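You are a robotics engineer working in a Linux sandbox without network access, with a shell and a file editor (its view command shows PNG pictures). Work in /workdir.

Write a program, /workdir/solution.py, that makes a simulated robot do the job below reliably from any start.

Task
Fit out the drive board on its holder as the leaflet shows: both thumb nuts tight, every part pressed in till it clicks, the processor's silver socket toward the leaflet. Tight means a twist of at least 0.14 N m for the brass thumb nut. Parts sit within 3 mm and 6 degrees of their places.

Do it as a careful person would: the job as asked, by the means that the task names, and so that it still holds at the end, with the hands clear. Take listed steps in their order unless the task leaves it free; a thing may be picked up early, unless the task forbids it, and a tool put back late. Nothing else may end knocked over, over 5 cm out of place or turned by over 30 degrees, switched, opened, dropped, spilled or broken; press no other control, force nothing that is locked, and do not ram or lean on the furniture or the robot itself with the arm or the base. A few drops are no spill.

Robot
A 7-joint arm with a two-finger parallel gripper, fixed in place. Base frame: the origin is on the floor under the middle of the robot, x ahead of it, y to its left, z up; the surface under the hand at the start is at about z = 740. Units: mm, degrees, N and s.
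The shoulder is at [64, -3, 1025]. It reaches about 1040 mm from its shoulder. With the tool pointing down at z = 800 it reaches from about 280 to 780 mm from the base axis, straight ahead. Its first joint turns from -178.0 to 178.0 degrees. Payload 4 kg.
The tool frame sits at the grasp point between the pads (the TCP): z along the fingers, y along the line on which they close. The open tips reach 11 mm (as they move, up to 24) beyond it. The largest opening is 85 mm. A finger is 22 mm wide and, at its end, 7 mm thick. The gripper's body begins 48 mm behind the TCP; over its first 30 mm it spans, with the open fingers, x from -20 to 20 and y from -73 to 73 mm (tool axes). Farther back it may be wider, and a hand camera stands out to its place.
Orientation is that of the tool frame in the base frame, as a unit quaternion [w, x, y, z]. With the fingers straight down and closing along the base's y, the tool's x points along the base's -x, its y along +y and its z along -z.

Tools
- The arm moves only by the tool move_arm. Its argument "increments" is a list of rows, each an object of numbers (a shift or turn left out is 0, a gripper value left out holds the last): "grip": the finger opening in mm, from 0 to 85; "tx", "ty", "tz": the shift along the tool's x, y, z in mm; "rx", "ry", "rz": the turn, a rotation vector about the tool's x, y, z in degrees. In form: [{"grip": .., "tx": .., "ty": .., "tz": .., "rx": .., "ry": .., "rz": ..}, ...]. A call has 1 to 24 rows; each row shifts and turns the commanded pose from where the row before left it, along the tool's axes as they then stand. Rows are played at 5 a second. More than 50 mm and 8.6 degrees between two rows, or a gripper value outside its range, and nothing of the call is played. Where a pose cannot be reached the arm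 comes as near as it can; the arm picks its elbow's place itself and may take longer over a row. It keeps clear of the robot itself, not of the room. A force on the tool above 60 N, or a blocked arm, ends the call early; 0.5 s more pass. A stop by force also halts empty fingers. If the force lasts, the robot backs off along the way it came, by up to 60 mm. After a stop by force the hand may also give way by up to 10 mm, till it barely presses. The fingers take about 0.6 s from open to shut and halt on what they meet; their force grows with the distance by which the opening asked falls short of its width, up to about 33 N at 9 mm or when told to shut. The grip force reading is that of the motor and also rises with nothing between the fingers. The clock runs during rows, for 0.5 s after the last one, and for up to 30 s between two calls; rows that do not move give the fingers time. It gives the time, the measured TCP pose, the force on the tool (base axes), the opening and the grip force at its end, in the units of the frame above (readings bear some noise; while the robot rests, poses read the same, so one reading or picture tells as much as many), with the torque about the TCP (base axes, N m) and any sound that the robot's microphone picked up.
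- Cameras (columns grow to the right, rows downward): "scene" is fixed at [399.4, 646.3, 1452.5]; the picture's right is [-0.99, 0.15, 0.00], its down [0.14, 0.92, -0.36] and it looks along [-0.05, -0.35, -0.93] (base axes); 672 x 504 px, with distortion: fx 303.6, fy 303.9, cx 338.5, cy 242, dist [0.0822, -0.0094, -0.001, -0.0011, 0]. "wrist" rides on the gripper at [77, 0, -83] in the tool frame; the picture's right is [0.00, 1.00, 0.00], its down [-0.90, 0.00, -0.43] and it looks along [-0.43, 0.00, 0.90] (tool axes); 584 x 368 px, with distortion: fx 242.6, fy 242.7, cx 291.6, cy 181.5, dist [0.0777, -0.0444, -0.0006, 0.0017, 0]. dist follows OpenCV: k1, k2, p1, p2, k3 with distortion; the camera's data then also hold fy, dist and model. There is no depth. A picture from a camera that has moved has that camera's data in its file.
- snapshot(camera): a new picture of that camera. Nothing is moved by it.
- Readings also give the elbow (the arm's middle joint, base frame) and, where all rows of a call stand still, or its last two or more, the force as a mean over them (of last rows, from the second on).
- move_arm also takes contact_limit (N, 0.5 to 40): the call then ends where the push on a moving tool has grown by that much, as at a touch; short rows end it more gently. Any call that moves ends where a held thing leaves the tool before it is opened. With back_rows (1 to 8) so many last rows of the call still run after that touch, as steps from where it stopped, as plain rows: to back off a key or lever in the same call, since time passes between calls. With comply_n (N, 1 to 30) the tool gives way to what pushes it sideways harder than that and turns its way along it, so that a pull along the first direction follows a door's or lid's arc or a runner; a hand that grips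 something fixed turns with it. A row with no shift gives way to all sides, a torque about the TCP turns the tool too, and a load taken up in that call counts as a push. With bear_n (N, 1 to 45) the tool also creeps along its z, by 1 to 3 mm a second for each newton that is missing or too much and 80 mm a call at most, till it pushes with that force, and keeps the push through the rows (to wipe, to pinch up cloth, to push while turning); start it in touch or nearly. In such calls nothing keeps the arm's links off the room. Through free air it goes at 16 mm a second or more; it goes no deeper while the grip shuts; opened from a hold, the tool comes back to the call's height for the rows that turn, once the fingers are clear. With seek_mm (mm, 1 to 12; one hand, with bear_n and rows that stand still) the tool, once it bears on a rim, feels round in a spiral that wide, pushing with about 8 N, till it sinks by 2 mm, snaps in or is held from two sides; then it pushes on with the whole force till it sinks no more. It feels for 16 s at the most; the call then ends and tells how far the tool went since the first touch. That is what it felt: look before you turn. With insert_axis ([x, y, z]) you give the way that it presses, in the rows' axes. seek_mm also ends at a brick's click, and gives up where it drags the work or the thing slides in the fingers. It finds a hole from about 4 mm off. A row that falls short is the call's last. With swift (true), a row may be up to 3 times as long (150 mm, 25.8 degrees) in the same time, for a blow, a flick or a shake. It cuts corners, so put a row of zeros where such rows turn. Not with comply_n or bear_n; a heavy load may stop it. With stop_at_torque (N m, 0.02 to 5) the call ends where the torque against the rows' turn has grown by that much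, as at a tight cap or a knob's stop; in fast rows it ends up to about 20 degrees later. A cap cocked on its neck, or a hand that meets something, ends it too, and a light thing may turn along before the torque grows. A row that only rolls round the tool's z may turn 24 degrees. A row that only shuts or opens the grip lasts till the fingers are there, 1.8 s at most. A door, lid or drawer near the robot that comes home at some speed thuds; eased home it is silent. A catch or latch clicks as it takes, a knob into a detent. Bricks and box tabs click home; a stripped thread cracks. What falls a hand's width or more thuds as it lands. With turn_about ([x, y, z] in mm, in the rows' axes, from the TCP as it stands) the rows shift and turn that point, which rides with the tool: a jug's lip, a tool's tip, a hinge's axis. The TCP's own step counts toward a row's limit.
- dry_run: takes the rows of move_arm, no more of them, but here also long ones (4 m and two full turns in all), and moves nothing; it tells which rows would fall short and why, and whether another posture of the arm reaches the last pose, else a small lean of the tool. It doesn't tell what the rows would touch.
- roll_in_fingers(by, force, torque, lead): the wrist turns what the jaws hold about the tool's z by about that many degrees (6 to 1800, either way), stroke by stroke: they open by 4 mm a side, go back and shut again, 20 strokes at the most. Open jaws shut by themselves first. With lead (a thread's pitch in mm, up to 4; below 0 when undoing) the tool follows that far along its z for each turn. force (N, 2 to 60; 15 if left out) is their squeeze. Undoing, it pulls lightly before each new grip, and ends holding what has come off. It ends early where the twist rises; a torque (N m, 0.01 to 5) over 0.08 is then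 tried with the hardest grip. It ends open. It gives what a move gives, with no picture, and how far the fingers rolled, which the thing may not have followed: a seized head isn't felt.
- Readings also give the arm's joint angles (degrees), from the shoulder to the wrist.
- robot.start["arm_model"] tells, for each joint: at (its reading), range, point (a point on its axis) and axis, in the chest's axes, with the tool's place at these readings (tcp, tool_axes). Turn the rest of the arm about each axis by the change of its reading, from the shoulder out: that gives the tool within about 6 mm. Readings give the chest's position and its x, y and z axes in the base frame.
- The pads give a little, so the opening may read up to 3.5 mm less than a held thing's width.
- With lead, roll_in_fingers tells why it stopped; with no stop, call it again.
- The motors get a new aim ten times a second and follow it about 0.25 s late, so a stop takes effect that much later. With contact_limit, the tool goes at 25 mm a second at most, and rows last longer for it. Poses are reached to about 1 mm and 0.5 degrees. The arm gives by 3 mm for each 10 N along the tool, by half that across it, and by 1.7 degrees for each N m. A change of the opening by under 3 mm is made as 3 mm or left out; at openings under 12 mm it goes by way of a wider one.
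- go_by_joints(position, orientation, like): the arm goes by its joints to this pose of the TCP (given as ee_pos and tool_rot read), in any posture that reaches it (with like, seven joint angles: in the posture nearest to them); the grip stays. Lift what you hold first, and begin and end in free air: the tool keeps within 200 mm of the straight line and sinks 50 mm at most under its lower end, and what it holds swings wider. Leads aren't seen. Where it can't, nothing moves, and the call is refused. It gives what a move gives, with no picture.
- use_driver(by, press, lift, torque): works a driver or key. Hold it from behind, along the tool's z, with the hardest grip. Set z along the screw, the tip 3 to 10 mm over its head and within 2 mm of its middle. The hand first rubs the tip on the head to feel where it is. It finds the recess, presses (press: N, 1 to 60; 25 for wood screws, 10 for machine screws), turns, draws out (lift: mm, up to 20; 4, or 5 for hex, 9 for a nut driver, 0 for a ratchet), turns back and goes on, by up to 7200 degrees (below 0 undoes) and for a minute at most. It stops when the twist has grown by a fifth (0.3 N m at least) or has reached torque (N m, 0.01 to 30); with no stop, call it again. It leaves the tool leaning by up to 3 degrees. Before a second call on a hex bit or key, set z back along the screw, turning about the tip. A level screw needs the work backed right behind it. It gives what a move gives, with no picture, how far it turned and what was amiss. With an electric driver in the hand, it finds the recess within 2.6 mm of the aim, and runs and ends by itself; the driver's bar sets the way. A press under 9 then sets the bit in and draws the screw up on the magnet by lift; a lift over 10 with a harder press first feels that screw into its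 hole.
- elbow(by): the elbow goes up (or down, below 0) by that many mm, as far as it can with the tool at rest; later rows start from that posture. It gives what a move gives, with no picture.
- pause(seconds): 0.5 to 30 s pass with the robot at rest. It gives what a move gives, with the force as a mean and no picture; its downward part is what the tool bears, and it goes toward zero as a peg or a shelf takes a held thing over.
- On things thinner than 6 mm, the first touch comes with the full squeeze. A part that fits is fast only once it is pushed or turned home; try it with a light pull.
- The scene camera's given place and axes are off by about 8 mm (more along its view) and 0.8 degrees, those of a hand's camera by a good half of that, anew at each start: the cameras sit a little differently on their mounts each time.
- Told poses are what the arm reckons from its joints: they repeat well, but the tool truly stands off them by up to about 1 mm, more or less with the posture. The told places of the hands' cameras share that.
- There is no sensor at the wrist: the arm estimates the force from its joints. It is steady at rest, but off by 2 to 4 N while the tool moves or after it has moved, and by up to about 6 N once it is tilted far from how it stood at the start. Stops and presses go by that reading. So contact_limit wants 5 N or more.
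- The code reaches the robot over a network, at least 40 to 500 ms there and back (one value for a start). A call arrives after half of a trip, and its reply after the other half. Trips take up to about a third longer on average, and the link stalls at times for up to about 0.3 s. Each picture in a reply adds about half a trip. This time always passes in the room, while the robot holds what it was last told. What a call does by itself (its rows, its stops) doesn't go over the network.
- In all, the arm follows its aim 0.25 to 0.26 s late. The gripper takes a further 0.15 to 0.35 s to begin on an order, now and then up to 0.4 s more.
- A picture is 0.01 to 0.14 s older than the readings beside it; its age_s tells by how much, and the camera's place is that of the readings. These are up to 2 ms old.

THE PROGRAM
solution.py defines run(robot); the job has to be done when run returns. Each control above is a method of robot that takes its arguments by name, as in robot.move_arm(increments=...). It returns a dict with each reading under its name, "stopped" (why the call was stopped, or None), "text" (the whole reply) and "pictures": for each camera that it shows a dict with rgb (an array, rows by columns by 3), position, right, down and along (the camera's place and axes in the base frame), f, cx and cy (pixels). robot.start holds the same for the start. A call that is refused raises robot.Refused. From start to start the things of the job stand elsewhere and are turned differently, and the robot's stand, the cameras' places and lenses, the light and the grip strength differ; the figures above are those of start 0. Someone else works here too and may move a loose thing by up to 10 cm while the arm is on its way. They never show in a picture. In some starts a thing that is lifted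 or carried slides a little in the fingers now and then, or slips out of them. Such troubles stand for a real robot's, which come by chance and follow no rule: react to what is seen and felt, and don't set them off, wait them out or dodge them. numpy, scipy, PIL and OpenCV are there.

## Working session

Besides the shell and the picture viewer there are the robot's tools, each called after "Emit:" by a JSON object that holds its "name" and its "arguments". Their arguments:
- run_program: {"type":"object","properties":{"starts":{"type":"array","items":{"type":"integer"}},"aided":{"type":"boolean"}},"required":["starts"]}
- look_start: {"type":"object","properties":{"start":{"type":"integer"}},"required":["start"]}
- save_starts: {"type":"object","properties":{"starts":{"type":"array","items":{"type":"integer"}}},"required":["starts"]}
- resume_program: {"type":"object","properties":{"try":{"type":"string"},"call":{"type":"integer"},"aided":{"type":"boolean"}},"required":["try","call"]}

Start 0 reads:
t: 0.0
ee_pos: [303.8, 345.1, 1017.5]
tool_rot: [0.0, 0.0, 1.0, 0.0]
force: [0.0, 0.0, 0.0]
torque: [0.0, 0.0, 0.0]
gripper_width: 85.2
grip_force: 0.0
joint angles: [54.6, 17.2, -0.1, 91.3, 0.1, 71.5, 125.3]
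elbow: [135.9, 98.2, 1427.1]
chest position: [-0.0, -0.1, 1024.9]
chest axes: [[1.0, 0.0004, 0.0], [-0.0004, 1.0, 0.0], [0.0, 0.0, 1.0]]
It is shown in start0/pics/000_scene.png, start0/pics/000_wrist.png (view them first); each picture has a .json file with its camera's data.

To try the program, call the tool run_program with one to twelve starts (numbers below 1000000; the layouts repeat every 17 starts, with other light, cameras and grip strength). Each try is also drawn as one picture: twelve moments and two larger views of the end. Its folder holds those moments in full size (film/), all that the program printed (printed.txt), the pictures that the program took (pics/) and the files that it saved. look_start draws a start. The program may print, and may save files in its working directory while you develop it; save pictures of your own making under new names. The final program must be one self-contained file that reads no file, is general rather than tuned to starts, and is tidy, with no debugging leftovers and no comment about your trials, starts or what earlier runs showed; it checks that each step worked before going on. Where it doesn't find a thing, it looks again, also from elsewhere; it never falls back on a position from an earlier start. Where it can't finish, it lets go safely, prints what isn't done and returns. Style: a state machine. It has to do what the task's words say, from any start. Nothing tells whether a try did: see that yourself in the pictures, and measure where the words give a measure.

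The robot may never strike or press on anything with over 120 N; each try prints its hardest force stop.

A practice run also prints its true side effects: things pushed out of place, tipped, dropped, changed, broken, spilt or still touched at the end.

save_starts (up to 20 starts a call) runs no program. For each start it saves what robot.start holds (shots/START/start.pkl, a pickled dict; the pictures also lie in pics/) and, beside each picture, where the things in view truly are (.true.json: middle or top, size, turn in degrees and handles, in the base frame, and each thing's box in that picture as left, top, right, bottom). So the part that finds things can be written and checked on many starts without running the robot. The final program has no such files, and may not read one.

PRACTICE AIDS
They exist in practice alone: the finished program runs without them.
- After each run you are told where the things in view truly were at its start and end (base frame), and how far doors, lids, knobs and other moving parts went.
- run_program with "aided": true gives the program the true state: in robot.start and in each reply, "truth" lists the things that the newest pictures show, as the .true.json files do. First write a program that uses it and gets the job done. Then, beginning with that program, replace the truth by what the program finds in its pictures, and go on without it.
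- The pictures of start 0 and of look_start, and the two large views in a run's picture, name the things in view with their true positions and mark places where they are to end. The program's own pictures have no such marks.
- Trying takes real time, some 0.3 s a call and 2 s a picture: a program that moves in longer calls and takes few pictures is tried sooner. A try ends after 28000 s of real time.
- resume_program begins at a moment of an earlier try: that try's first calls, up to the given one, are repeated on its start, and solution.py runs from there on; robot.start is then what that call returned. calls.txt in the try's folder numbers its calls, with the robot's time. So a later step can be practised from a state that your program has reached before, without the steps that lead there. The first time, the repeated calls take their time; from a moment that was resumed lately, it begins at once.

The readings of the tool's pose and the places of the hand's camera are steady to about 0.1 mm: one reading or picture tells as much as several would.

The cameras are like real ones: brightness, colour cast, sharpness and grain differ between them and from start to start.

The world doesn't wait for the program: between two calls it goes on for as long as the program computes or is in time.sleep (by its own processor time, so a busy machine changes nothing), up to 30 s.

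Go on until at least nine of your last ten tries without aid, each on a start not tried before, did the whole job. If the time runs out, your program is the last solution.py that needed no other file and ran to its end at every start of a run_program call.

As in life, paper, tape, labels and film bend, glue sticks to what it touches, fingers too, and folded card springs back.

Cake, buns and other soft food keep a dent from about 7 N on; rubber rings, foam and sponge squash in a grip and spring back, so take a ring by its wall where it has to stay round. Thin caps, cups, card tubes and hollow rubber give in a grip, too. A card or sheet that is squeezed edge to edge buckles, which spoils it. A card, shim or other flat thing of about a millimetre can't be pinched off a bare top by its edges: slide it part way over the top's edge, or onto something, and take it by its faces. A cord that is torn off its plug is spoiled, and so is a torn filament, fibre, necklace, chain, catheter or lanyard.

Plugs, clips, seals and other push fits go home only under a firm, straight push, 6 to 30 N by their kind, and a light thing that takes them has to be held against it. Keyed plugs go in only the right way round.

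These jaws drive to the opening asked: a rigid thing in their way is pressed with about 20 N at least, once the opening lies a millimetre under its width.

```bash
cd /workdir; ls -laR . | head -50; cat start0/pics/*.json; nproc; free -g; python3 -V
```

```text
.:
total 16
drwxr-xr-x  4 agent agent 4096 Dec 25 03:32 .
drwxr-xr-x 22 root  root  4096 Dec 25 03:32 ..
drwxr-xr-x  2 agent agent 4096 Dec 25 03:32 pics
drwxr-xr-x  3 agent agent 4096 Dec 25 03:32 start0

./pics:
total 8
drwxr-xr-x 2 agent agent 4096 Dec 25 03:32 .
drwxr-xr-x 4 agent agent 4096 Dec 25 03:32 ..

./start0:
total 12
drwxr-xr-x 3 agent agent 4096 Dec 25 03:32 .
drwxr-xr-x 4 agent agent 4096 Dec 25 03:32 ..
drwxr-xr-x 2 agent agent 4096 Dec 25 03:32 pics

./start0/pics:
total 728
drwxr-xr-x 2 agent agent   4096 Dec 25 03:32 .
drwxr-xr-x 3 agent agent   4096 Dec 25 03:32 ..
-rw-r--r-- 1 agent agent    275 Jan  1  1970 000_scene.json
-rw-r--r-- 1 agent agent 414498 Jan  1  1970 000_scene.png
-rw-r--r-- 1 agent agent    271 Jan  1  1970 000_wrist.json
-rw-r--r-- 1 agent agent 309947 Jan  1  1970 000_wrist.png
{"position": [399.4, 646.3, 1452.5], "right": [-0.9886, 0.1505, 0.0], "down": [0.1407, 0.9241, -0.3554], "along": [-0.0535, -0.3513, -0.9347], "f": 303.6, "cx": 338.5, "cy": 242.0, "fy": 303.9, "dist": [0.0822, -0.0094, -0.001, -0.0011, 0], "model": "radial", "age_s": 0.028}{"position": [226.5, 346.2, 1100.9], "right": [-0.0012, 1.0, 0.0006], "down": [0.9021, 0.0009, 0.4315], "along": [0.4315, 0.001, -0.9021], "f": 242.6, "cx": 291.6, "cy": 181.5, "fy": 242.7, "dist": [0.0777, -0.0444, -0.0006, 0.0017, 0], "model": "radial", "age_s": 0.022}2
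               total        used        free      shared  buff/cache   available
Mem:               3           0           3           0           0           3
Swap:              0           0           0
Python 3.13.15
```

View /workdir/start0/pics/000_scene.png

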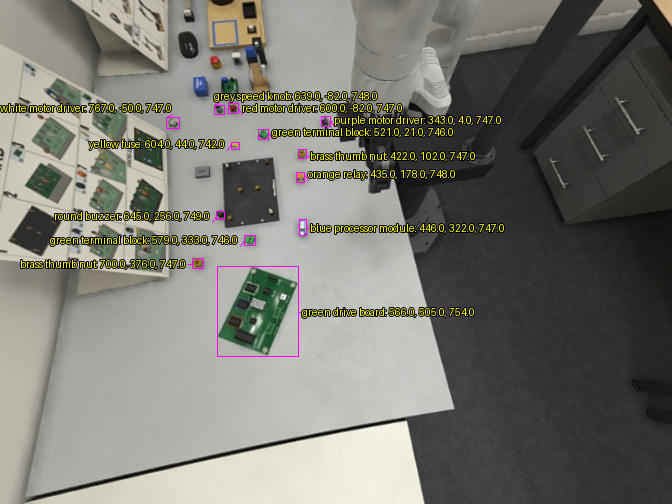

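View /workdir/start0/pics/000_wrist.png

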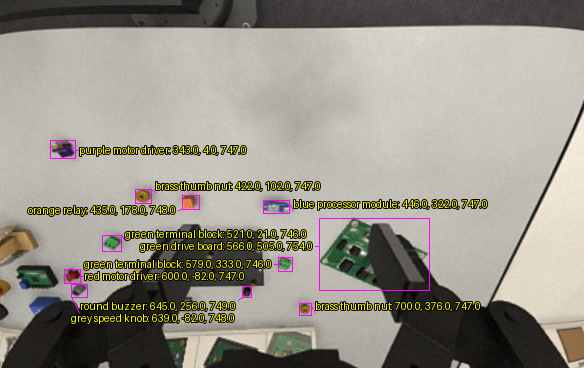

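Emit:
{"name": "save_starts", "arguments": {"starts": [0,1,2,3,4,5,6,7,8,9,10,11,12,13,14,15,16]}}

```text
shots/0: start.pkl, pics/000_scene.true.json, pics/000_wrist.true.json
shots/1: start.pkl, pics/000_scene.true.json, pics/000_wrist.true.json
shots/2: start.pkl, pics/000_scene.true.json, pics/000_wrist.true.json
shots/3: start.pkl, pics/000_scene.true.json, pics/000_wrist.true.json
shots/4: start.pkl, pics/000_scene.true.json, pics/000_wrist.true.json
shots/5: start.pkl, pics/000_scene.true.json, pics/000_wrist.true.json
shots/6: start.pkl, pics/000_scene.true.json, pics/000_wrist.true.json
shots/7: start.pkl, pics/000_scene.true.json, pics/000_wrist.true.json
shots/8: start.pkl, pics/000_scene.true.json, pics/000_wrist.true.json
shots/9: start.pkl, pics/000_scene.true.json, pics/000_wrist.true.json
shots/10: start.pkl, pics/000_scene.true.json, pics/000_wrist.true.json
shots/11: start.pkl, pics/000_scene.true.json, pics/000_wrist.true.json
shots/12: start.pkl, pics/000_scene.true.json, pics/000_wrist.true.json
shots/13: start.pkl, pics/000_scene.true.json, pics/000_wrist.true.json
shots/14: start.pkl, pics/000_scene.true.json, pics/000_wrist.true.json
shots/15: start.pkl, pics/000_scene.true.json, pics/000_wrist.true.json
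shots/16: start.pkl, pics/000_scene.true.json, pics/000_wrist.true.json
```

Emit:
{"name": "look_start", "arguments": {"start": 1}}

```text
t: 0.0
ee_pos: [521.3, 153.1, 1082.7]
tool_rot: [0.0, 0.0, 1.0, 0.0]
force: [0.0, 0.0, 0.0]
torque: [0.0, 0.0, 0.0]
gripper_width: 85.3
grip_force: 0.1
joint angles: [-6.2, 30.1, -44.6, 67.7, 20.7, 89.8, 145.6]
elbow: [264.9, -29.1, 1391.0]
chest position: [0.0, 0.0, 1024.6]
chest axes: [[1.0, 0.0004, 0.0], [-0.0004, 1.0, 0.0], [0.0, 0.0, 1.0]]
pictures: runs/002_start1/pics/000_scene.png, runs/002_start1/pics/000_wrist.png
```

```bash
cd /workdir; ls shots/0 shots/0/pics; cat shots/0/pics/000_scene.true.json; echo; python3 -c "
import pickle
d=pickle.load(open('shots/0/start.pkl','rb'))
for k,v in d.items():
    if k=='pictures':
        for c,p in v.items():
            print(c,{a:(b if a!='rgb' else b.shape) for a,b in p.items()})
    else: print(k,v)
"
```

```text
shots/0:
pics
start.pkl

shots/0/pics:
000_scene.json
000_scene.png
000_scene.true.json
000_wrist.json
000_wrist.png
000_wrist.true.json
{"time_s": 0.0, "things": [{"name": "green drive board", "centre": [566.0, 505.0, 754.0], "size": [170.0, 120.0, 28.0], "yaw": -119.0, "tilt": 0, "foot_top_z": [740.0, 768.0], "box": [217, 266, 298, 356]}, {"name": "brass thumb nut", "centre": [700.0, 376.0, 747.0], "size": [21.0, 21.0, 14.0], "yaw": 135.0, "tilt": 0, "foot_top_z": [740.0, 754.0], "box": [192, 258, 203, 268]}, {"name": "brass thumb nut", "centre": [422.0, 102.0, 747.0], "size": [21.0, 21.0, 14.0], "yaw": -146.0, "tilt": 0, "foot_top_z": [740.0, 754.0], "box": [298, 149, 306, 158]}, {"name": "blue processor module", "centre": [446.0, 322.0, 747.0], "size": [18.0, 44.0, 14.0], "yaw": -7.0, "tilt": 0, "foot_top_z": [740.0, 755.0], "box": [299, 219, 306, 235]}, {"name":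 "red motor driver", "centre": [600.0, -82.0, 747.0], "size": [16.0, 21.0, 22.0], "yaw": 89.0, "tilt": 103, "foot_top_z": [737.0, 758.0], "box": [228, 103, 238, 113]}, {"name": "purple motor driver", "centre": [343.0, 4.0, 747.0], "size": [16.0, 21.0, 22.0], "yaw": 10.0, "tilt": 103, "foot_top_z": [737.0, 758.0], "box": [321, 116, 330, 126]}, {"name": "white motor driver", "centre": [767.0, -50.0, 747.0], "size": [16.0, 21.0, 22.0], "yaw": 148.0, "tilt": 103, "foot_top_z": [737.0, 758.0], "box": [166, 117, 179, 128]}, {"name": "orange relay", "centre": [435.0, 178.0, 748.0], "size": [16.0, 19.0, 22.0], "yaw": 92.0, "tilt": 90, "foot_top_z": [740.0, 756.0], "box": [296, 172, 304, 182]}, {"name": "round buzzer", "centre": [645.0, 256.0, 749.0], "size": [17.0, 17.0, 18.0], "yaw": 141.0, "tilt": 0, "foot_top_z": [740.0, 758.0], "box": [216, 211, 224, 219]}, {"name": "yellow fuse", "centre": [604.0, 44.0, 742.0], "size": [5.0, 19.0, 19.0], "yaw": 67.0, "tilt": 90, "foot_top_z": [740.0, 745.0], "box": [231, 142, 239, 149]}, {"name": "green terminal block", "centre": [579.0, 333.0, 746.0], "size": [21.0, 12.0, 22.0], "yaw": -114.0, "tilt": 90, "foot_top_z": [740.0, 752.0], "box": [244, 235, 255, 245]}, {"name": "green terminal block", "centre": [521.0, 21.0, 746.0], "size": [21.0, 12.0, 22.0], "yaw": 51.0, "tilt": 90, "foot_top_z": [740.0, 752.0], "box": [258, 129, 268, 139]}, {"name": "grey speed knob", "centre": [639.0, -82.0, 748.0], "size": [19.0, 19.0, 16.0], "yaw": 28.0, "tilt": 0, "foot_top_z": [740.0, 756.0], "box": [214, 105, 224, 114]}]}
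stopped None
text t: 0.0
ee_pos: [303.8, 345.1, 1017.5]
tool_rot: [0.0, 0.0, 1.0, 0.0]
force: [0.0, 0.0, 0.0]
torque: [0.0, 0.0, 0.0]
gripper_width: 85.2
grip_force: 0.0
joint angles: [54.6, 17.2, -0.1, 91.3, 0.1, 71.5, 125.3]
elbow: [135.9, 98.2, 1427.1]
chest position: [-0.0, -0.1, 1024.9]
chest axes: [[1.0, 0.0004, 0.0], [-0.0004, 1.0, 0.0], [0.0, 0.0, 1.0]]
t 0.0
ee_pos [303.8, 345.1, 1017.5]
tool_rot [0.0, 0.0, 1.0, 0.0]
force [0.0, 0.0, 0.0]
torque [0.0, 0.0, 0.0]
gripper_width 85.2
grip_force 0.0
joint angles [54.6, 17.2, -0.1, 91.3, 0.1, 71.5, 125.3]
elbow [135.9, 98.2, 1427.1]
chest position [-0.0, -0.1, 1024.9]
chest axes [[1.0, 0.0004, 0.0], [-0.0004, 1.0, 0.0], [0.0, 0.0, 1.0]]
scene {'position': array([ 399.4,  646.3, 1452.5]), 'right': array([-0.9886,  0.1505,  0.    ]), 'down': array([ 0.1407,  0.9241, -0.3554]), 'along': array([-0.0535, -0.3513, -0.9347]), 'f': 303.6, 'cx': 338.5, 'cy': 242.0, 'fy': 303.9, 'dist': array([ 0.0822, -0.0094, -0.001 , -0.0011,  0.    ]), 'model': 'radial', 'age_s': 0.028, 'rgb': (504, 672, 3)}
wrist {'position': array([ 226.5,  346.2, 1100.9]), 'right': array([-1.2e-03,  1.0e+00,  6.0e-04]), 'down': array([9.021e-01, 9.000e-04, 4.315e-01]), 'along': array([ 0.4315,  0.001 , -0.9021]), 'f': 242.6, 'cx': 291.6, 'cy': 181.5, 'fy': 242.7, 'dist': array([ 0.0777, -0.0444, -0.0006,  0.0017,  0.    ]), 'model': 'radial', 'age_s': 0.022, 'rgb': (368, 584, 3)}
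arm_model {'at': [54.56, 17.2, -0.07, 91.32, 0.07, 71.47, 125.35], 'range': [[-175.0, 175.0], [-126.0, 126.0], [-175.0, 175.0], [2.0, 145.0], [-175.0, 175.0], [-117.0, 117.0], [-175.0, 175.0]], 'point': [[60.0, 0.0, -128.4], [64.4, -3.1, 0.0], [105.6, 43.9, 201.0], [136.5, 98.2, 402.0], [245.7, 263.1, 335.8], [303.7, 345.1, 302.1], [303.7, 345.1, 134.7]], 'axis': [[0.0, 0.0, 1.0], [-0.8147, 0.5799, 0.0], [-0.1714, -0.2409, -0.9553], [-0.8154, 0.5789, 0.0004], [-0.5489, -0.7732, 0.3176], [-0.8156, 0.5786, -0.0009], [-0.0008, 0.0003, 1.0]], 'slides': [False, False, False, False, False, False, False], 'tcp': [303.8, 345.1, -7.4], 'tool_axes': [[-1.0, 0.0, -0.0008], [0.0, 1.0, -0.0003], [0.0008, -0.0003, -1.0]]}
```

View /workdir/runs/002_start1/pics/000_scene.png

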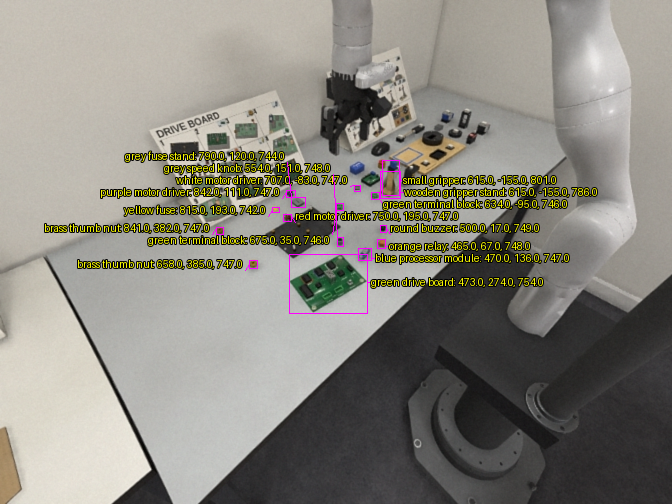

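View /workdir/runs/002_start1/pics/000_wrist.png

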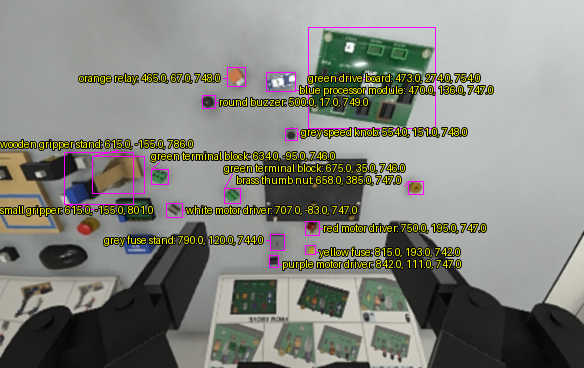

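```bash
cd /workdir; mkdir -p dev; python3 -c "
import cv2, numpy as np, json
for k,ss in enumerate([range(0,6),range(6,12),range(12,17)]):
    ims=[cv2.imread(f'shots/{s}/pics/000_scene.png') for s in ss]
    print([i.shape for i in ims])
    ims=[cv2.resize(i,(672,504)) for i in ims]
    while len(ims)<6: ims.append(np.zeros_like(ims[0]))
    cv2.imwrite(f'dev/m{k}.png',np.vstack([np.hstack(ims[:3]),np.hstack(ims[3:])]))
for s in range(17):
    T={}
    for c in ['scene','wrist']:
        for t in json.load(open(f'shots/{s}/pics/000_{c}.true.json'))['things']:
            T[(t['name'],tuple(t['centre']))]=t
    print('---',s, json.load(open(f'shots/{s}/pics/000_scene.json'))['position'])
    print('; '.join(f\"{t['name']} {[int(x) for x in t['centre']]} y{int(t['yaw'])} t{t['tilt']}\" for t in T.values()))
"
```

```text
[(504, 672, 3), (504, 672, 3), (504, 672, 3), (504, 672, 3), (504, 672, 3), (504, 672, 3)]
[(504, 672, 3), (504, 672, 3), (504, 672, 3), (504, 672, 3), (504, 672, 3), (504, 672, 3)]
[(504, 672, 3), (504, 672, 3), (504, 672, 3), (504, 672, 3), (504, 672, 3)]
--- 0 [399.4, 646.3, 1452.5]
green drive board [566, 505, 754] y-119 t0; brass thumb nut [700, 376, 747] y135 t0; brass thumb nut [422, 102, 747] y-146 t0; blue processor module [446, 322, 747] y-7 t0; red motor driver [600, -82, 747] y89 t103; purple motor driver [343, 4, 747] y10 t103; white motor driver [767, -50, 747] y148 t103; orange relay [435, 178, 748] y92 t90; round buzzer [645, 256, 749] y141 t0; yellow fuse [604, 44, 742] y67 t90; green terminal block [579, 333, 746] y-114 t90; green terminal block [521, 21, 746] y51 t90; grey speed knob [639, -82, 748] y28 t0
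--- 1 [55.3, 644.8, 1454.9]
green drive board [473, 274, 754] y-99 t0; brass thumb nut [841, 382, 747] y-128 t0; brass thumb nut [658, 385, 747] y-125 t0; blue processor module [470, 136, 747] y13 t0; red motor driver [750, 195, 747] y-116 t103; purple motor driver [842, 111, 747] y4 t103; white motor driver [707, -83, 747] y-45 t103; orange relay [465, 67, 748] y35 t90; round buzzer [500, 17, 749] y98 t0; yellow fuse [815, 193, 742] y-98 t90; green terminal block [675, 35, 746] y-142 t90; green terminal block [634, -95, 746] y-120 t90; grey speed knob [554, 151, 748] y62 t0; small gripper [615, -155, 801] y-90 t0; grey fuse stand [790, 120, 744] y-90 t0; wooden gripper stand [615, -155, 786] y-90 t0
--- 2 [58.4, 648.1, 1296.3]
green drive board [533, 477, 754] y106 t0; brass thumb nut [504, 206, 747] y-150 t0; brass thumb nut [647, 382, 747] y-108 t0; blue processor module [542, 44, 747] y89 t0; red motor driver [715, 171, 747] y86 t103; purple motor driver [749, 12, 747] y-121 t103; white motor driver [506, 282, 747] y-129 t103; orange relay [418, 16, 748] y-49 t90; round buzzer [390, 207, 749] y-133 t0; yellow fuse [607, -90, 742] y59 t90; green terminal block [589, -35, 746] y101 t90; green terminal block [762, 206, 746] y147 t90; grey speed knob [796, 354, 748] y-119 t0; small gripper [565, -155, 801] y-90 t0; wooden gripper stand [565, -155, 786] y-90 t0; grey fuse stand [740, 120, 744] y-90 t0
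--- 3 [224.8, 493.7, 1295.4]
green drive board [738, 369, 754] y51 t0; brass thumb nut [829, -63, 747] y134 t0; brass thumb nut [510, 157, 747] y-115 t0; blue processor module [505, 22, 747] y-99 t0; red motor driver [760, -39, 747] y106 t103; purple motor driver [756, 227, 747] y111 t103; white motor driver [577, -73, 747] y154 t103; orange relay [651, -112, 748] y-95 t90; round buzzer [540, 108, 749] y31 t0; yellow fuse [771, 132, 742] y108 t90; green terminal block [604, -159, 746] y103 t90; green terminal block [519, -124, 746] y54 t90; grey speed knob [465, -54, 748] y88 t0; small gripper [615, -255, 801] y-90 t0; wooden gripper stand [615, -255, 786] y-90 t0; wrist servo [604, -345, 772] y-90 t0
--- 4 [57.7, -643.0, 1301.8]
green drive board [702, 347, 754] y19 t0; brass thumb nut [598, 137, 747] y127 t0; blue processor module [754, -35, 747] y161 t0; red motor driver [550, 15, 747] y73 t103; purple motor driver [573, 73, 747] y-79 t103; white motor driver [632, -25, 747] y137 t103; orange relay [625, -110, 748] y4 t90; round buzzer [659, 36, 749] y-56 t0; yellow fuse [707, -122, 742] y21 t90; green terminal block [837, -25, 746] y45 t90; green terminal block [868, 125, 746] y-149 t90; grey speed knob [686, -45, 748] y-124 t0; small gripper [665, -205, 801] y-90 t0; wooden gripper stand [665, -205, 786] y-90 t0; grey fuse stand [840, 70, 744] y-90 t0
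--- 5 [53.7, 642.7, 1455.7]
green drive board [752, 486, 754] y30 t0; brass thumb nut [462, 184, 747] y46 t0; brass thumb nut [550, 116, 747] y-68 t0; blue processor module [475, 128, 747] y-20 t0; red motor driver [720, 248, 747] y178 t103; purple motor driver [646, 11, 747] y152 t103; white motor driver [514, 379, 747] y166 t103; orange relay [519, 243, 748] y46 t90; round buzzer [524, 66, 749] y73 t0; yellow fuse [744, -34, 742] y-166 t90; green terminal block [745, 111, 746] y100 t90; green terminal block [595, 66, 746] y34 t90; grey speed knob [684, 74, 748] y-32 t0; small gripper [565, -105, 801] y-90 t0; wrist servo [554, -195, 772] y-90 t0; wooden gripper stand [565, -105, 786] y-90 t0
--- 6 [222.5, 641.5, 1296.7]
green drive board [497, 309, 754] y153 t0; brass thumb nut [485, 130, 747] y-67 t0; brass thumb nut [749, 29, 747] y113 t0; blue processor module [537, -126, 747] y20 t0; red motor driver [617, -78, 747] y-171 t103; purple motor driver [744, -48, 747] y145 t103; white motor driver [594, -173, 747] y171 t103; orange relay [373, -124, 748] y101 t90; round buzzer [637, 222, 749] y173 t0; yellow fuse [725, 209, 742] y58 t90; green terminal block [681, 236, 746] y107 t90; green terminal block [468, 9, 746] y-92 t90; grey speed knob [608, -123, 748] y-150 t0; small gripper [515, -255, 801] y-90 t0; wooden gripper stand [515, -255, 786] y-90 t0; wrist servo [504, -345, 772] y-90 t0
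--- 7 [227.0, 644.6, 1296.8]
green drive board [530, 345, 754] y-40 t0; brass thumb nut [672, 322, 747] y-98 t0; brass thumb nut [648, -93, 747] y-34 t0; blue processor module [476, -54, 747] y-1 t0; red motor driver [526, -50, 747] y-11 t103; purple motor driver [409, 90, 747] y67 t103; white motor driver [359, -96, 747] y-120 t103; orange relay [677, 82, 748] y-124 t90; round buzzer [562, -190, 749] y-167 t0; yellow fuse [603, -173, 742] y-145 t90; green terminal block [741, -88, 746] y56 t90; green terminal block [367, -26, 746] y51 t90; grey speed knob [418, 142, 748] y65 t0; small gripper [515, -255, 801] y-90 t0; wrist servo [504, -345, 772] y-90 t0; wooden gripper stand [515, -255, 786] y-90 t0
--- 8 [55.9, 644.1, 1296.0]
green drive board [595, 414, 754] y-22 t0; brass thumb nut [731, -146, 747] y143 t0; brass thumb nut [733, 76, 747] y-118 t0; blue processor module [471, -87, 747] y168 t0; red motor driver [537, -191, 747] y22 t103; purple motor driver [459, 78, 747] y-109 t103; white motor driver [720, 277, 747] y164 t103; orange relay [573, 262, 748] y24 t90; round buzzer [396, -146, 749] y132 t0; yellow fuse [574, -76, 742] y-172 t90; green terminal block [530, -119, 746] y-137 t90; green terminal block [627, 226, 746] y33 t90; grey speed knob [685, 207, 748] y-126 t0; small gripper [515, -255, 801] y-90 t0; wooden gripper stand [515, -255, 786] y-90 t0; wrist servo [504, -345, 772] y-90 t0
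--- 9 [58.3, -493.9, 1299.9]
green drive board [555, 431, 754] y162 t0; brass thumb nut [439, 23, 747] y-42 t0; brass thumb nut [748, 204, 747] y-116 t0; blue processor module [592, 23, 747] y-96 t0; red motor driver [494, -12, 747] y96 t103; purple motor driver [727, -79, 747] y63 t103; white motor driver [500, 177, 747] y145 t103; orange relay [439, 252, 748] y-156 t90; round buzzer [691, 42, 749] y11 t0; yellow fuse [635, -50, 742] y175 t90; green terminal block [770, 66, 746] y-25 t90; green terminal block [507, 59, 746] y-169 t90; grey speed knob [774, 363, 748] y-151 t0
--- 10 [400.1, 641.4, 1296.4]
green drive board [421, 303, 754] y-13 t0; brass thumb nut [669, 384, 747] y-47 t0; brass thumb nut [521, 54, 747] y-178 t0; blue processor module [662, 9, 747] y61 t0; red motor driver [755, 176, 747] y-49 t103; purple motor driver [418, 105, 747] y111 t103; white motor driver [713, 230, 747] y7 t103; orange relay [510, 126, 748] y-105 t90; round buzzer [622, 285, 749] y150 t0; yellow fuse [590, -96, 742] y8 t90; green terminal block [786, 260, 746] y66 t90; green terminal block [569, -8, 746] y90 t90; grey speed knob [659, 336, 748] y50 t0; small gripper [565, -205, 801] y-90 t0; wooden gripper stand [565, -205, 786] y-90 t0; wrist servo [554, -295, 772] y-90 t0
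--- 11 [401.6, 498.4, 1452.1]
green drive board [662, 524, 754] y146 t0; brass thumb nut [428, 385, 747] y8 t0; brass thumb nut [435, 454, 747] y129 t0; blue processor module [381, 290, 747] y2 t0; red motor driver [454, 331, 747] y11 t103; purple motor driver [543, 60, 747] y61 t103; white motor driver [448, 56, 747] y-74 t103; orange relay [751, 254, 748] y-50 t90; round buzzer [632, 80, 749] y-72 t0; yellow fuse [567, 140, 745] y-51 t105; green terminal block [495, 54, 746] y166 t90; green terminal block [554, 14, 746] y-114 t90; grey speed knob [718, 113, 748] y-89 t0
--- 12 [56.4, -642.3, 1459.0]
green drive board [535, 454, 754] y-149 t0; brass thumb nut [728, 368, 747] y-94 t0; brass thumb nut [494, 270, 747] y-54 t0; blue processor module [443, 186, 747] y54 t0; red motor driver [661, 7, 747] y168 t103; purple motor driver [510, 146, 747] y139 t103; white motor driver [719, 274, 747] y155 t103; orange relay [543, 10, 748] y15 t90; round buzzer [724, 225, 749] y37 t0; yellow fuse [784, 302, 742] y147 t90; green terminal block [632, 68, 746] y-98 t90; green terminal block [705, 70, 746] y176 t90; grey speed knob [460, -29, 748] y-110 t0
--- 13 [54.0, 493.4, 1295.2]
green drive board [455, 271, 754] y16 t0; brass thumb nut [524, 150, 747] y100 t0; brass thumb nut [690, -74, 747] y33 t0; blue processor module [634, -61, 747] y-10 t0; red motor driver [772, 121, 747] y-71 t103; purple motor driver [396, -44, 747] y-154 t103; white motor driver [455, 35, 747] y-163 t103; orange relay [534, -60, 748] y-154 t90; round buzzer [471, 121, 749] y-140 t0; yellow fuse [473, -113, 742] y-175 t90; green terminal block [729, 104, 746] y16 t90; green terminal block [602, -189, 746] y-117 t90; grey speed knob [564, -113, 748] y-113 t0; grey fuse stand [740, 20, 744] y-90 t0
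--- 14 [221.8, 493.9, 1454.0]
green drive board [570, 390, 754] y0 t0; brass thumb nut [735, 327, 747] y7 t0; brass thumb nut [649, 483, 747] y101 t0; blue processor module [510, -85, 747] y-26 t0; red motor driver [673, 178, 747] y107 t103; purple motor driver [400, 112, 747] y152 t103; white motor driver [361, 161, 747] y-164 t103; orange relay [716, -48, 748] y175 t90; round buzzer [556, 305, 749] y24 t0; yellow fuse [442, 241, 742] y-61 t90; green terminal block [732, 239, 746] y71 t90; green terminal block [522, 34, 746] y-43 t90; grey speed knob [636, 39, 748] y-98 t0; small gripper [515, -155, 801] y-90 t0; wrist servo [504, -245, 772] y-90 t0; wooden gripper stand [515, -155, 786] y-90 t0
--- 15 [225.2, -643.5, 1295.9]
green drive board [467, 612, 754] y-109 t0; brass thumb nut [684, 213, 747] y-158 t0; brass thumb nut [639, 564, 747] y31 t0; blue processor module [517, 166, 747] y-165 t0; red motor driver [410, 266, 747] y-126 t103; purple motor driver [394, 180, 747] y164 t103; white motor driver [666, 268, 747] y-86 t103; orange relay [413, 439, 748] y-79 t90; round buzzer [488, 233, 749] y-59 t0; yellow fuse [426, 328, 742] y-179 t90; green terminal block [417, 382, 746] y-163 t90; green terminal block [711, 149, 746] y94 t90; grey speed knob [635, 190, 748] y-160 t0; small gripper [515, 45, 801] y-90 t0; wooden gripper stand [515, 45, 786] y-90 t0; wrist servo [504, -45, 772] y-90 t0
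--- 16 [221.2, -640.8, 1457.4]
green drive board [490, 375, 754] y55 t0; brass thumb nut [498, -90, 747] y-107 t0; brass thumb nut [468, 193, 747] y-84 t0; blue processor module [772, 5, 747] y-102 t0; red motor driver [546, 20, 747] y-133 t103; purple motor driver [667, -1, 747] y131 t103; white motor driver [685, 369, 747] y-55 t103; orange relay [667, -89, 748] y149 t90; round buzzer [742, -125, 749] y13 t0; yellow fuse [755, 218, 742] y-70 t90; green terminal block [747, 146, 746] y83 t90; green terminal block [580, -99, 746] y-126 t90; grey speed knob [594, -24, 748] y-143 t0
```

View /workdir/dev/m0.png

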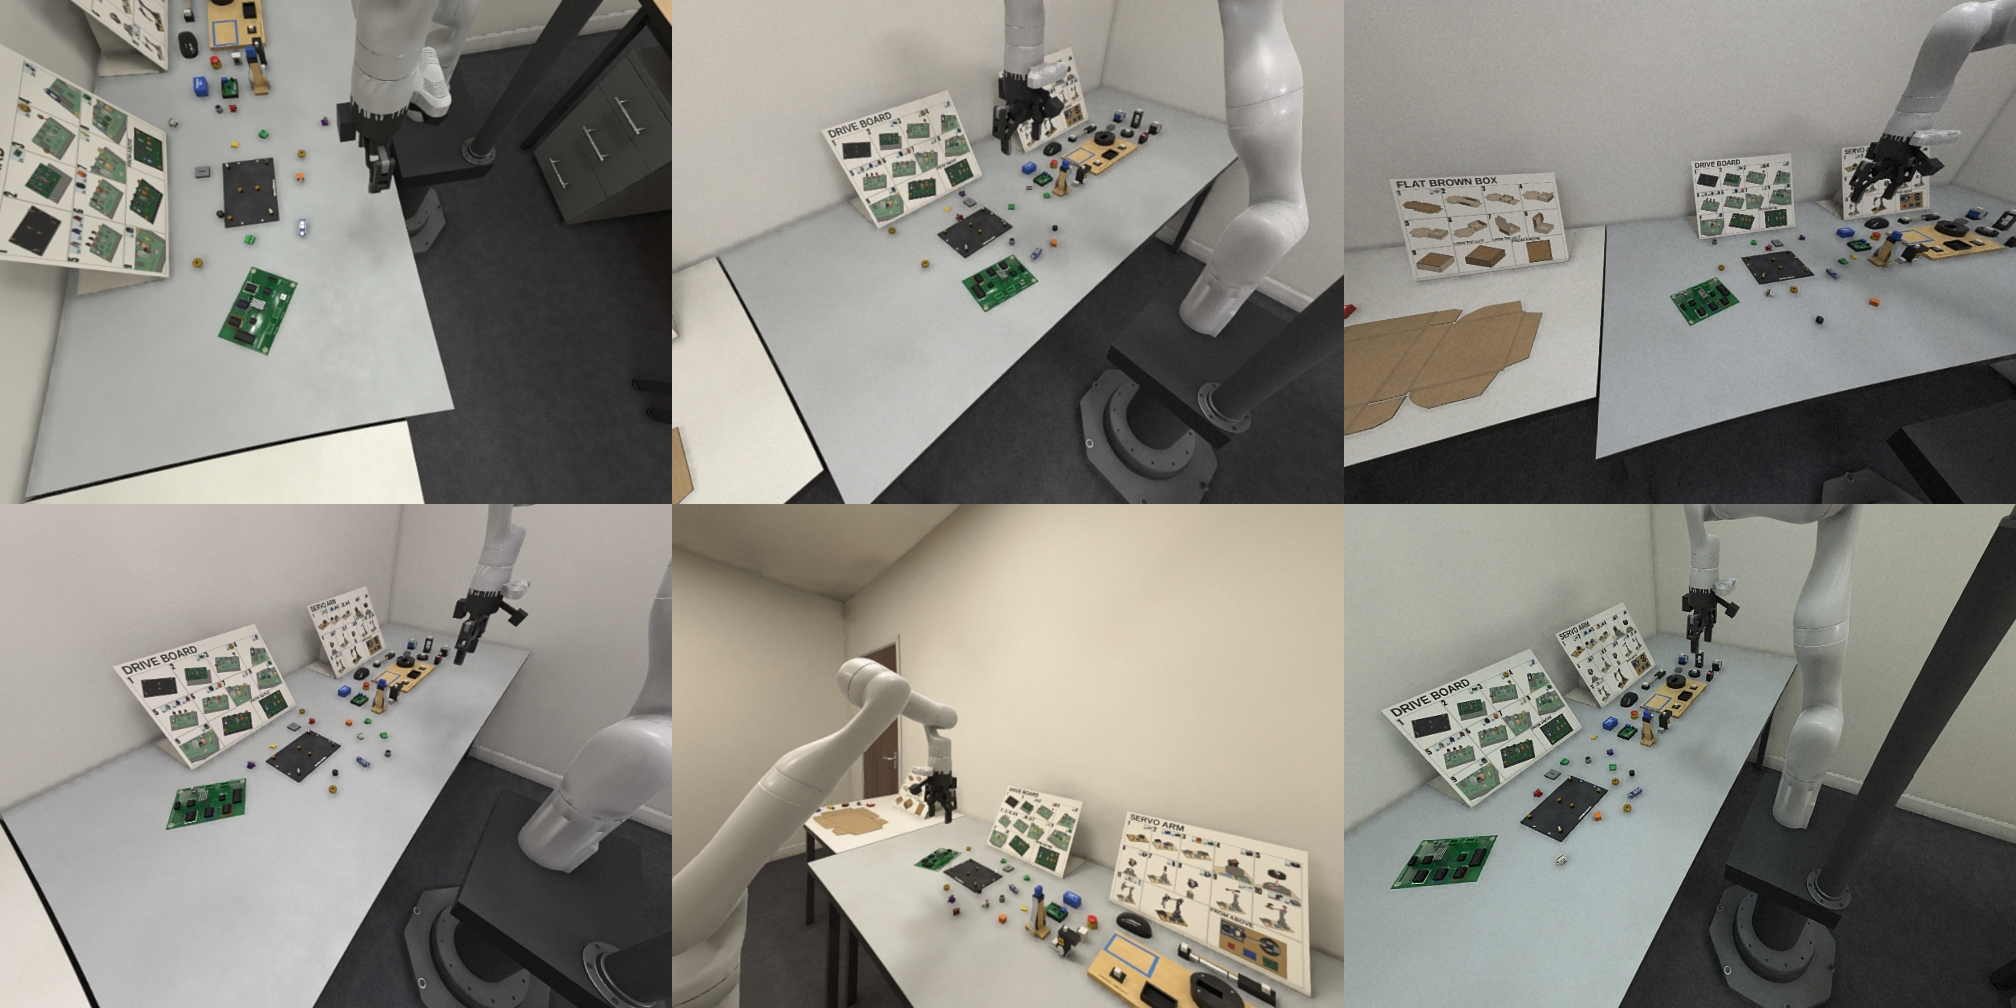

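View /workdir/dev/m1.png

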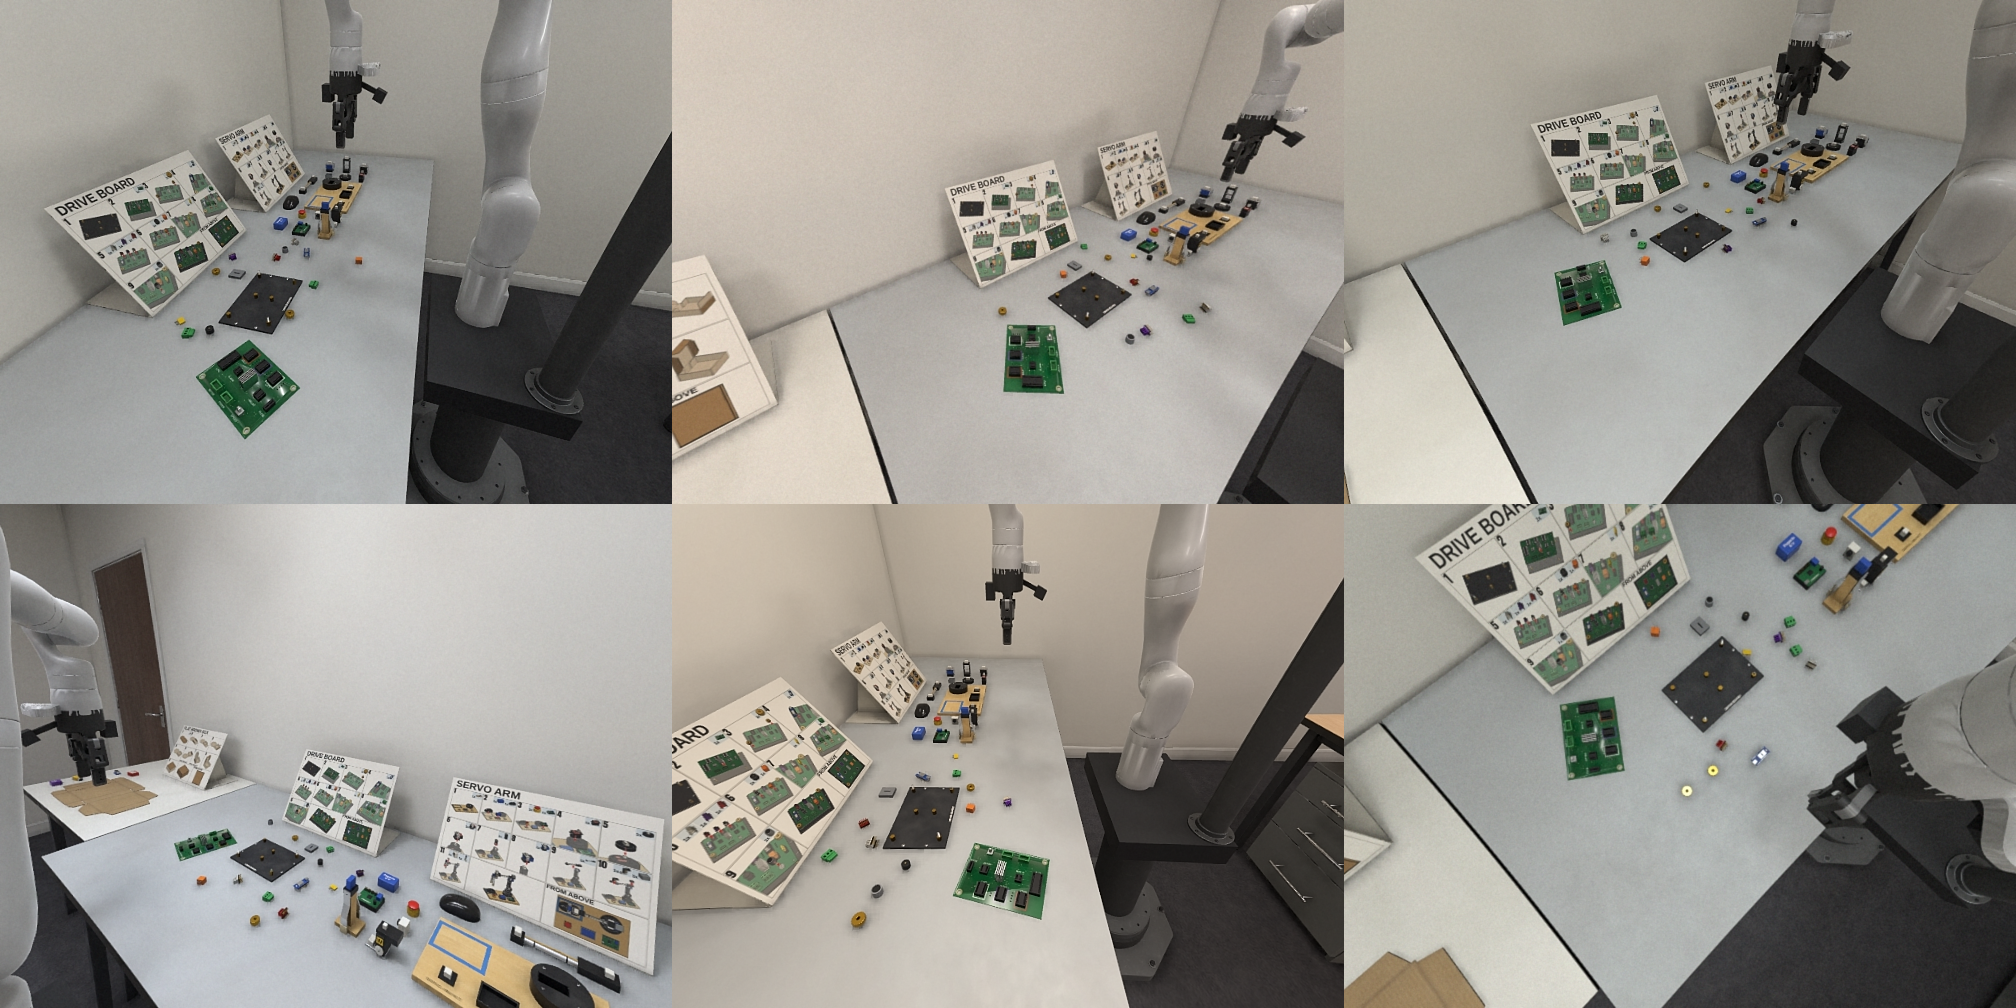

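```bash
cd /workdir; python3 -c "
import pickle
for s in range(17):
    d=pickle.load(open(f'shots/{s}/start.pkl','rb'))
    w=d['pictures']['wrist']
    print(s,d['ee_pos'],d['tool_rot'],d['joint angles'],d['chest position'],d['arm_model']['point'][1], w['f'],w['cx'],w['cy'],w['dist'], w['rgb'].shape)
"; python3 -c "import cv2, scipy, numpy; print(cv2.__version__, scipy.__version__, numpy.__version__)"; pip list 2>/dev/null; which gcc cc g++
```

```text
0 [303.8, 345.1, 1017.5] [0.0, 0.0, 1.0, 0.0] [54.6, 17.2, -0.1, 91.3, 0.1, 71.5, 125.3] [-0.0, -0.1, 1024.9] [64.4, -3.1, 0.0] 242.6 291.6 181.5 [ 0.0777 -0.0444 -0.0006  0.0017  0.    ] (368, 584, 3)
1 [521.3, 153.1, 1082.7] [0.0, 0.0, 1.0, 0.0] [-6.2, 30.1, -44.6, 67.7, 20.7, 89.8, 145.6] [0.0, 0.0, 1024.6] [59.4, -5.3, 0.0] 242.6 291.6 181.5 [ 0.0777 -0.0444 -0.0006  0.0017  0.    ] (368, 584, 3)
2 [533.6, 45.2, 1018.5] [0.0, 0.0, 1.0, 0.001] [-27.2, 34.9, -57.5, 79.4, 29.2, 81.2, 150.1] [0.1, 0.0, 1024.7] [57.5, -4.8, 0.0] 242.6 291.6 181.5 [ 0.0777 -0.0444 -0.0006  0.0017  0.    ] (368, 584, 3)
3 [382.1, -252.4, 1006.1] [0.0, 0.001, 1.0, 0.0] [-25.3, 16.0, 17.0, 95.7, -5.0, 68.9, -136.7] [-0.1, 0.0, 1024.7] [57.7, -4.9, 0.0] 242.6 291.6 181.5 [ 0.0777 -0.0444 -0.0006  0.0017  0.    ] (368, 584, 3)
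4 [535.6, 91.3, 1021.3] [0.0, -0.001, 1.0, 0.001] [-20.0, 35.2, -55.4, 77.3, 28.6, 82.0, 145.9] [0.0, -0.0, 1024.7] [58.2, -5.1, 0.0] 242.6 291.6 181.5 [ 0.0777 -0.0444 -0.0006  0.0017  0.    ] (368, 584, 3)
5 [418.8, -189.9, 1083.3] [0.0, 0.0, 1.0, -0.001] [-1.9, 13.9, 34.4, 85.6, -7.8, 82.9, -143.6] [-0.1, -0.1, 1024.9] [59.8, -5.4, 0.0] 242.6 291.6 181.5 [ 0.0777 -0.0444 -0.0006  0.0017  0.    ] (368, 584, 3)
6 [427.6, -168.4, 1088.4] [0.0, 0.0, 1.0, 0.0] [-0.9, 13.2, 31.2, 85.1, -6.9, 83.6, -147.8] [-0.2, 0.1, 1024.9] [59.9, -5.4, 0.0] 242.6 291.6 181.5 [ 0.0777 -0.0444 -0.0006  0.0017  0.    ] (368, 584, 3)
7 [475.2, -329.9, 1018.3] [0.0, 0.0, 1.0, 0.0] [-27.3, 32.1, 20.7, 69.1, -11.0, 80.6, -133.2] [0.0, -0.0, 1024.7] [57.5, -4.8, 0.0] 242.6 291.6 181.5 [ 0.0777 -0.0444 -0.0006  0.0017  0.    ] (368, 584, 3)
8 [454.1, -122.5, 1041.8] [-0.001, 0.0, 1.0, 0.0] [8.7, 16.3, 35.0, 90.6, -9.4, 76.3, -152.6] [0.2, -0.1, 1024.8] [60.8, -5.3, 0.0] 242.6 291.6 181.5 [ 0.0777 -0.0444 -0.0006  0.0017  0.    ] (368, 584, 3)
9 [276.8, 353.1, 1071.1] [0.0, 0.001, 1.0, 0.0] [57.4, 14.4, -1.1, 85.1, 0.3, 80.5, 121.3] [-0.1, 0.0, 1024.8] [64.5, -2.9, 0.0] 242.6 291.6 181.5 [ 0.0777 -0.0444 -0.0006  0.0017  0.    ] (368, 584, 3)
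10 [424.8, -175.6, 1093.4] [0.0, 0.0, 1.0, 0.0] [-0.1, 13.4, 33.7, 84.2, -7.4, 84.6, -146.2] [0.1, -0.0, 1024.9] [60.0, -5.4, 0.0] 242.6 291.6 181.5 [ 0.0777 -0.0444 -0.0006  0.0017  0.    ] (368, 584, 3)
11 [316.7, 333.2, 1093.2] [0.0, 0.0, 1.0, 0.0] [51.2, 14.8, -1.3, 80.4, 0.3, 84.7, 127.5] [0.0, 0.3, 1024.8] [64.2, -3.4, 0.0] 242.6 291.6 181.5 [ 0.0777 -0.0444 -0.0006  0.0017  0.    ] (368, 584, 3)
12 [299.4, 349.3, 1019.1] [0.0, 0.0, 1.0, 0.0] [54.5, 17.3, -1.2, 90.9, 0.4, 71.8, 124.3] [-0.2, 0.1, 1024.8] [64.4, -3.1, 0.0] 242.6 291.6 181.5 [ 0.0777 -0.0444 -0.0006  0.0017  0.    ] (368, 584, 3)
13 [483.7, 245.9, 1031.5] [-0.001, 0.0, 1.0, 0.001] [15.4, 27.8, -24.0, 75.2, 11.0, 79.4, 141.0] [0.0, -0.1, 1024.7] [61.4, -5.2, 0.0] 242.6 291.6 181.5 [ 0.0777 -0.0444 -0.0006  0.0017  0.    ] (368, 584, 3)
14 [481.1, -252.8, 1015.5] [0.0, 0.0, 1.0, 0.0] [-10.5, 28.1, 33.6, 78.8, -15.5, 77.6, -135.7] [-0.1, 0.1, 1024.7] [59.0, -5.3, 0.0] 242.6 291.6 181.5 [ 0.0777 -0.0444 -0.0006  0.0017  0.    ] (368, 584, 3)
15 [451.1, 82.3, 1084.5] [0.001, 0.0, 1.0, 0.0] [-34.3, 25.5, -70.9, 84.2, 24.1, 87.1, 144.0] [-0.1, 0.2, 1024.8] [57.0, -4.4, 0.0] 242.6 291.6 181.5 [ 0.0777 -0.0444 -0.0006  0.0017  0.    ] (368, 584, 3)
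16 [361.5, 307.3, 1003.5] [-0.001, 0.0, 1.0, 0.001] [41.5, 19.1, -5.2, 91.4, 1.7, 69.6, 133.0] [-0.0, 0.0, 1024.8] [63.6, -4.0, 0.0] 242.6 291.6 181.5 [ 0.0777 -0.0444 -0.0006  0.0017  0.    ] (368, 584, 3)
4.12.0 1.16.1 2.3.5which: no gcc in (/usr/local/sbin:/usr/local/bin:/usr/sbin:/usr/bin:/sbin:/bin)
which: no cc in (/usr/local/sbin:/usr/local/bin:/usr/sbin:/usr/bin:/sbin:/bin)
which: no g++ in (/usr/local/sbin:/usr/local/bin:/usr/sbin:/usr/bin:/sbin:/bin)
```

```bash
cd /workdir; cat > dev/geo.py <<'EOF'
import numpy as np, cv2, json
from scipy.spatial.transform import Rotation as Rot
def cam_of(p):
    R=np.array([p['right'],p['down'],p['along']],float).T
    u,_,vt=np.linalg.svd(R); R=u@vt
    K=np.array([[p['f'],0,p['cx']],[0,p['fy'],p['cy']],[0,0,1]],float)
    return np.array(p['position'],float),R,K,np.array(p['dist'],float)
def ray(p,uv):
    o,R,K,D=cam_of(p)
    n=cv2.undistortPoints(np.array(uv,float).reshape(-1,1,2),K,D).reshape(-1,2)
    d=np.c_[n,np.ones(len(n))]@R.T
    return o,d
def onz(p,uv,z):
    o,d=ray(p,uv)
    return o+d*((z-o[2])/d[:,2])[:,None]
def proj(p,X):
    o,R,K,D=cam_of(p)
    c=(np.array(X,float).reshape(-1,3)-o)@R
    return cv2.projectPoints(c,np.zeros(3),np.zeros(3),K,D)[0].reshape(-1,2)
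EOF
python3 -c "
import sys; sys.path.insert(0,'dev')
from geo import *
p=json.load(open('shots/0/pics/000_scene.json'))
print(onz(p,[(168,275),(163,123),(223,162),(274,157),(279,221),(225,227),(202,172)],740))
p=json.load(open('shots/1/pics/000_scene.json'))
print(onz(p,[(206,227),(303,175)],740))
for z in (950,1000,1050): print(onz(p,[(150,128),(276,91)],z))
"
```

```text
[[767.52574793 400.43207566 740.        ]
 [794.43292338 -50.95756958 740.        ]
 [635.59358085  99.94672054 740.        ]
 [497.57459716 102.37714828 740.        ]
 [500.9561562  298.57184371 740.        ]
 [636.01466303 295.39833659 740.        ]
 [691.10690447 124.55272193 740.        ]]
[[910.55614993 396.23675629 740.        ]
 [925.04707435 -11.8380599  740.        ]]
[[1192.95602042  361.2773538   950.        ]
 [1174.62254389 -109.23818594  950.        ]]
[[1080.29450127  389.35446275 1000.        ]
 [1063.77657995  -34.56615327 1000.        ]]
[[ 967.63298212  417.43157171 1050.        ]
 [ 952.93061601   40.10587941 1050.        ]]
```

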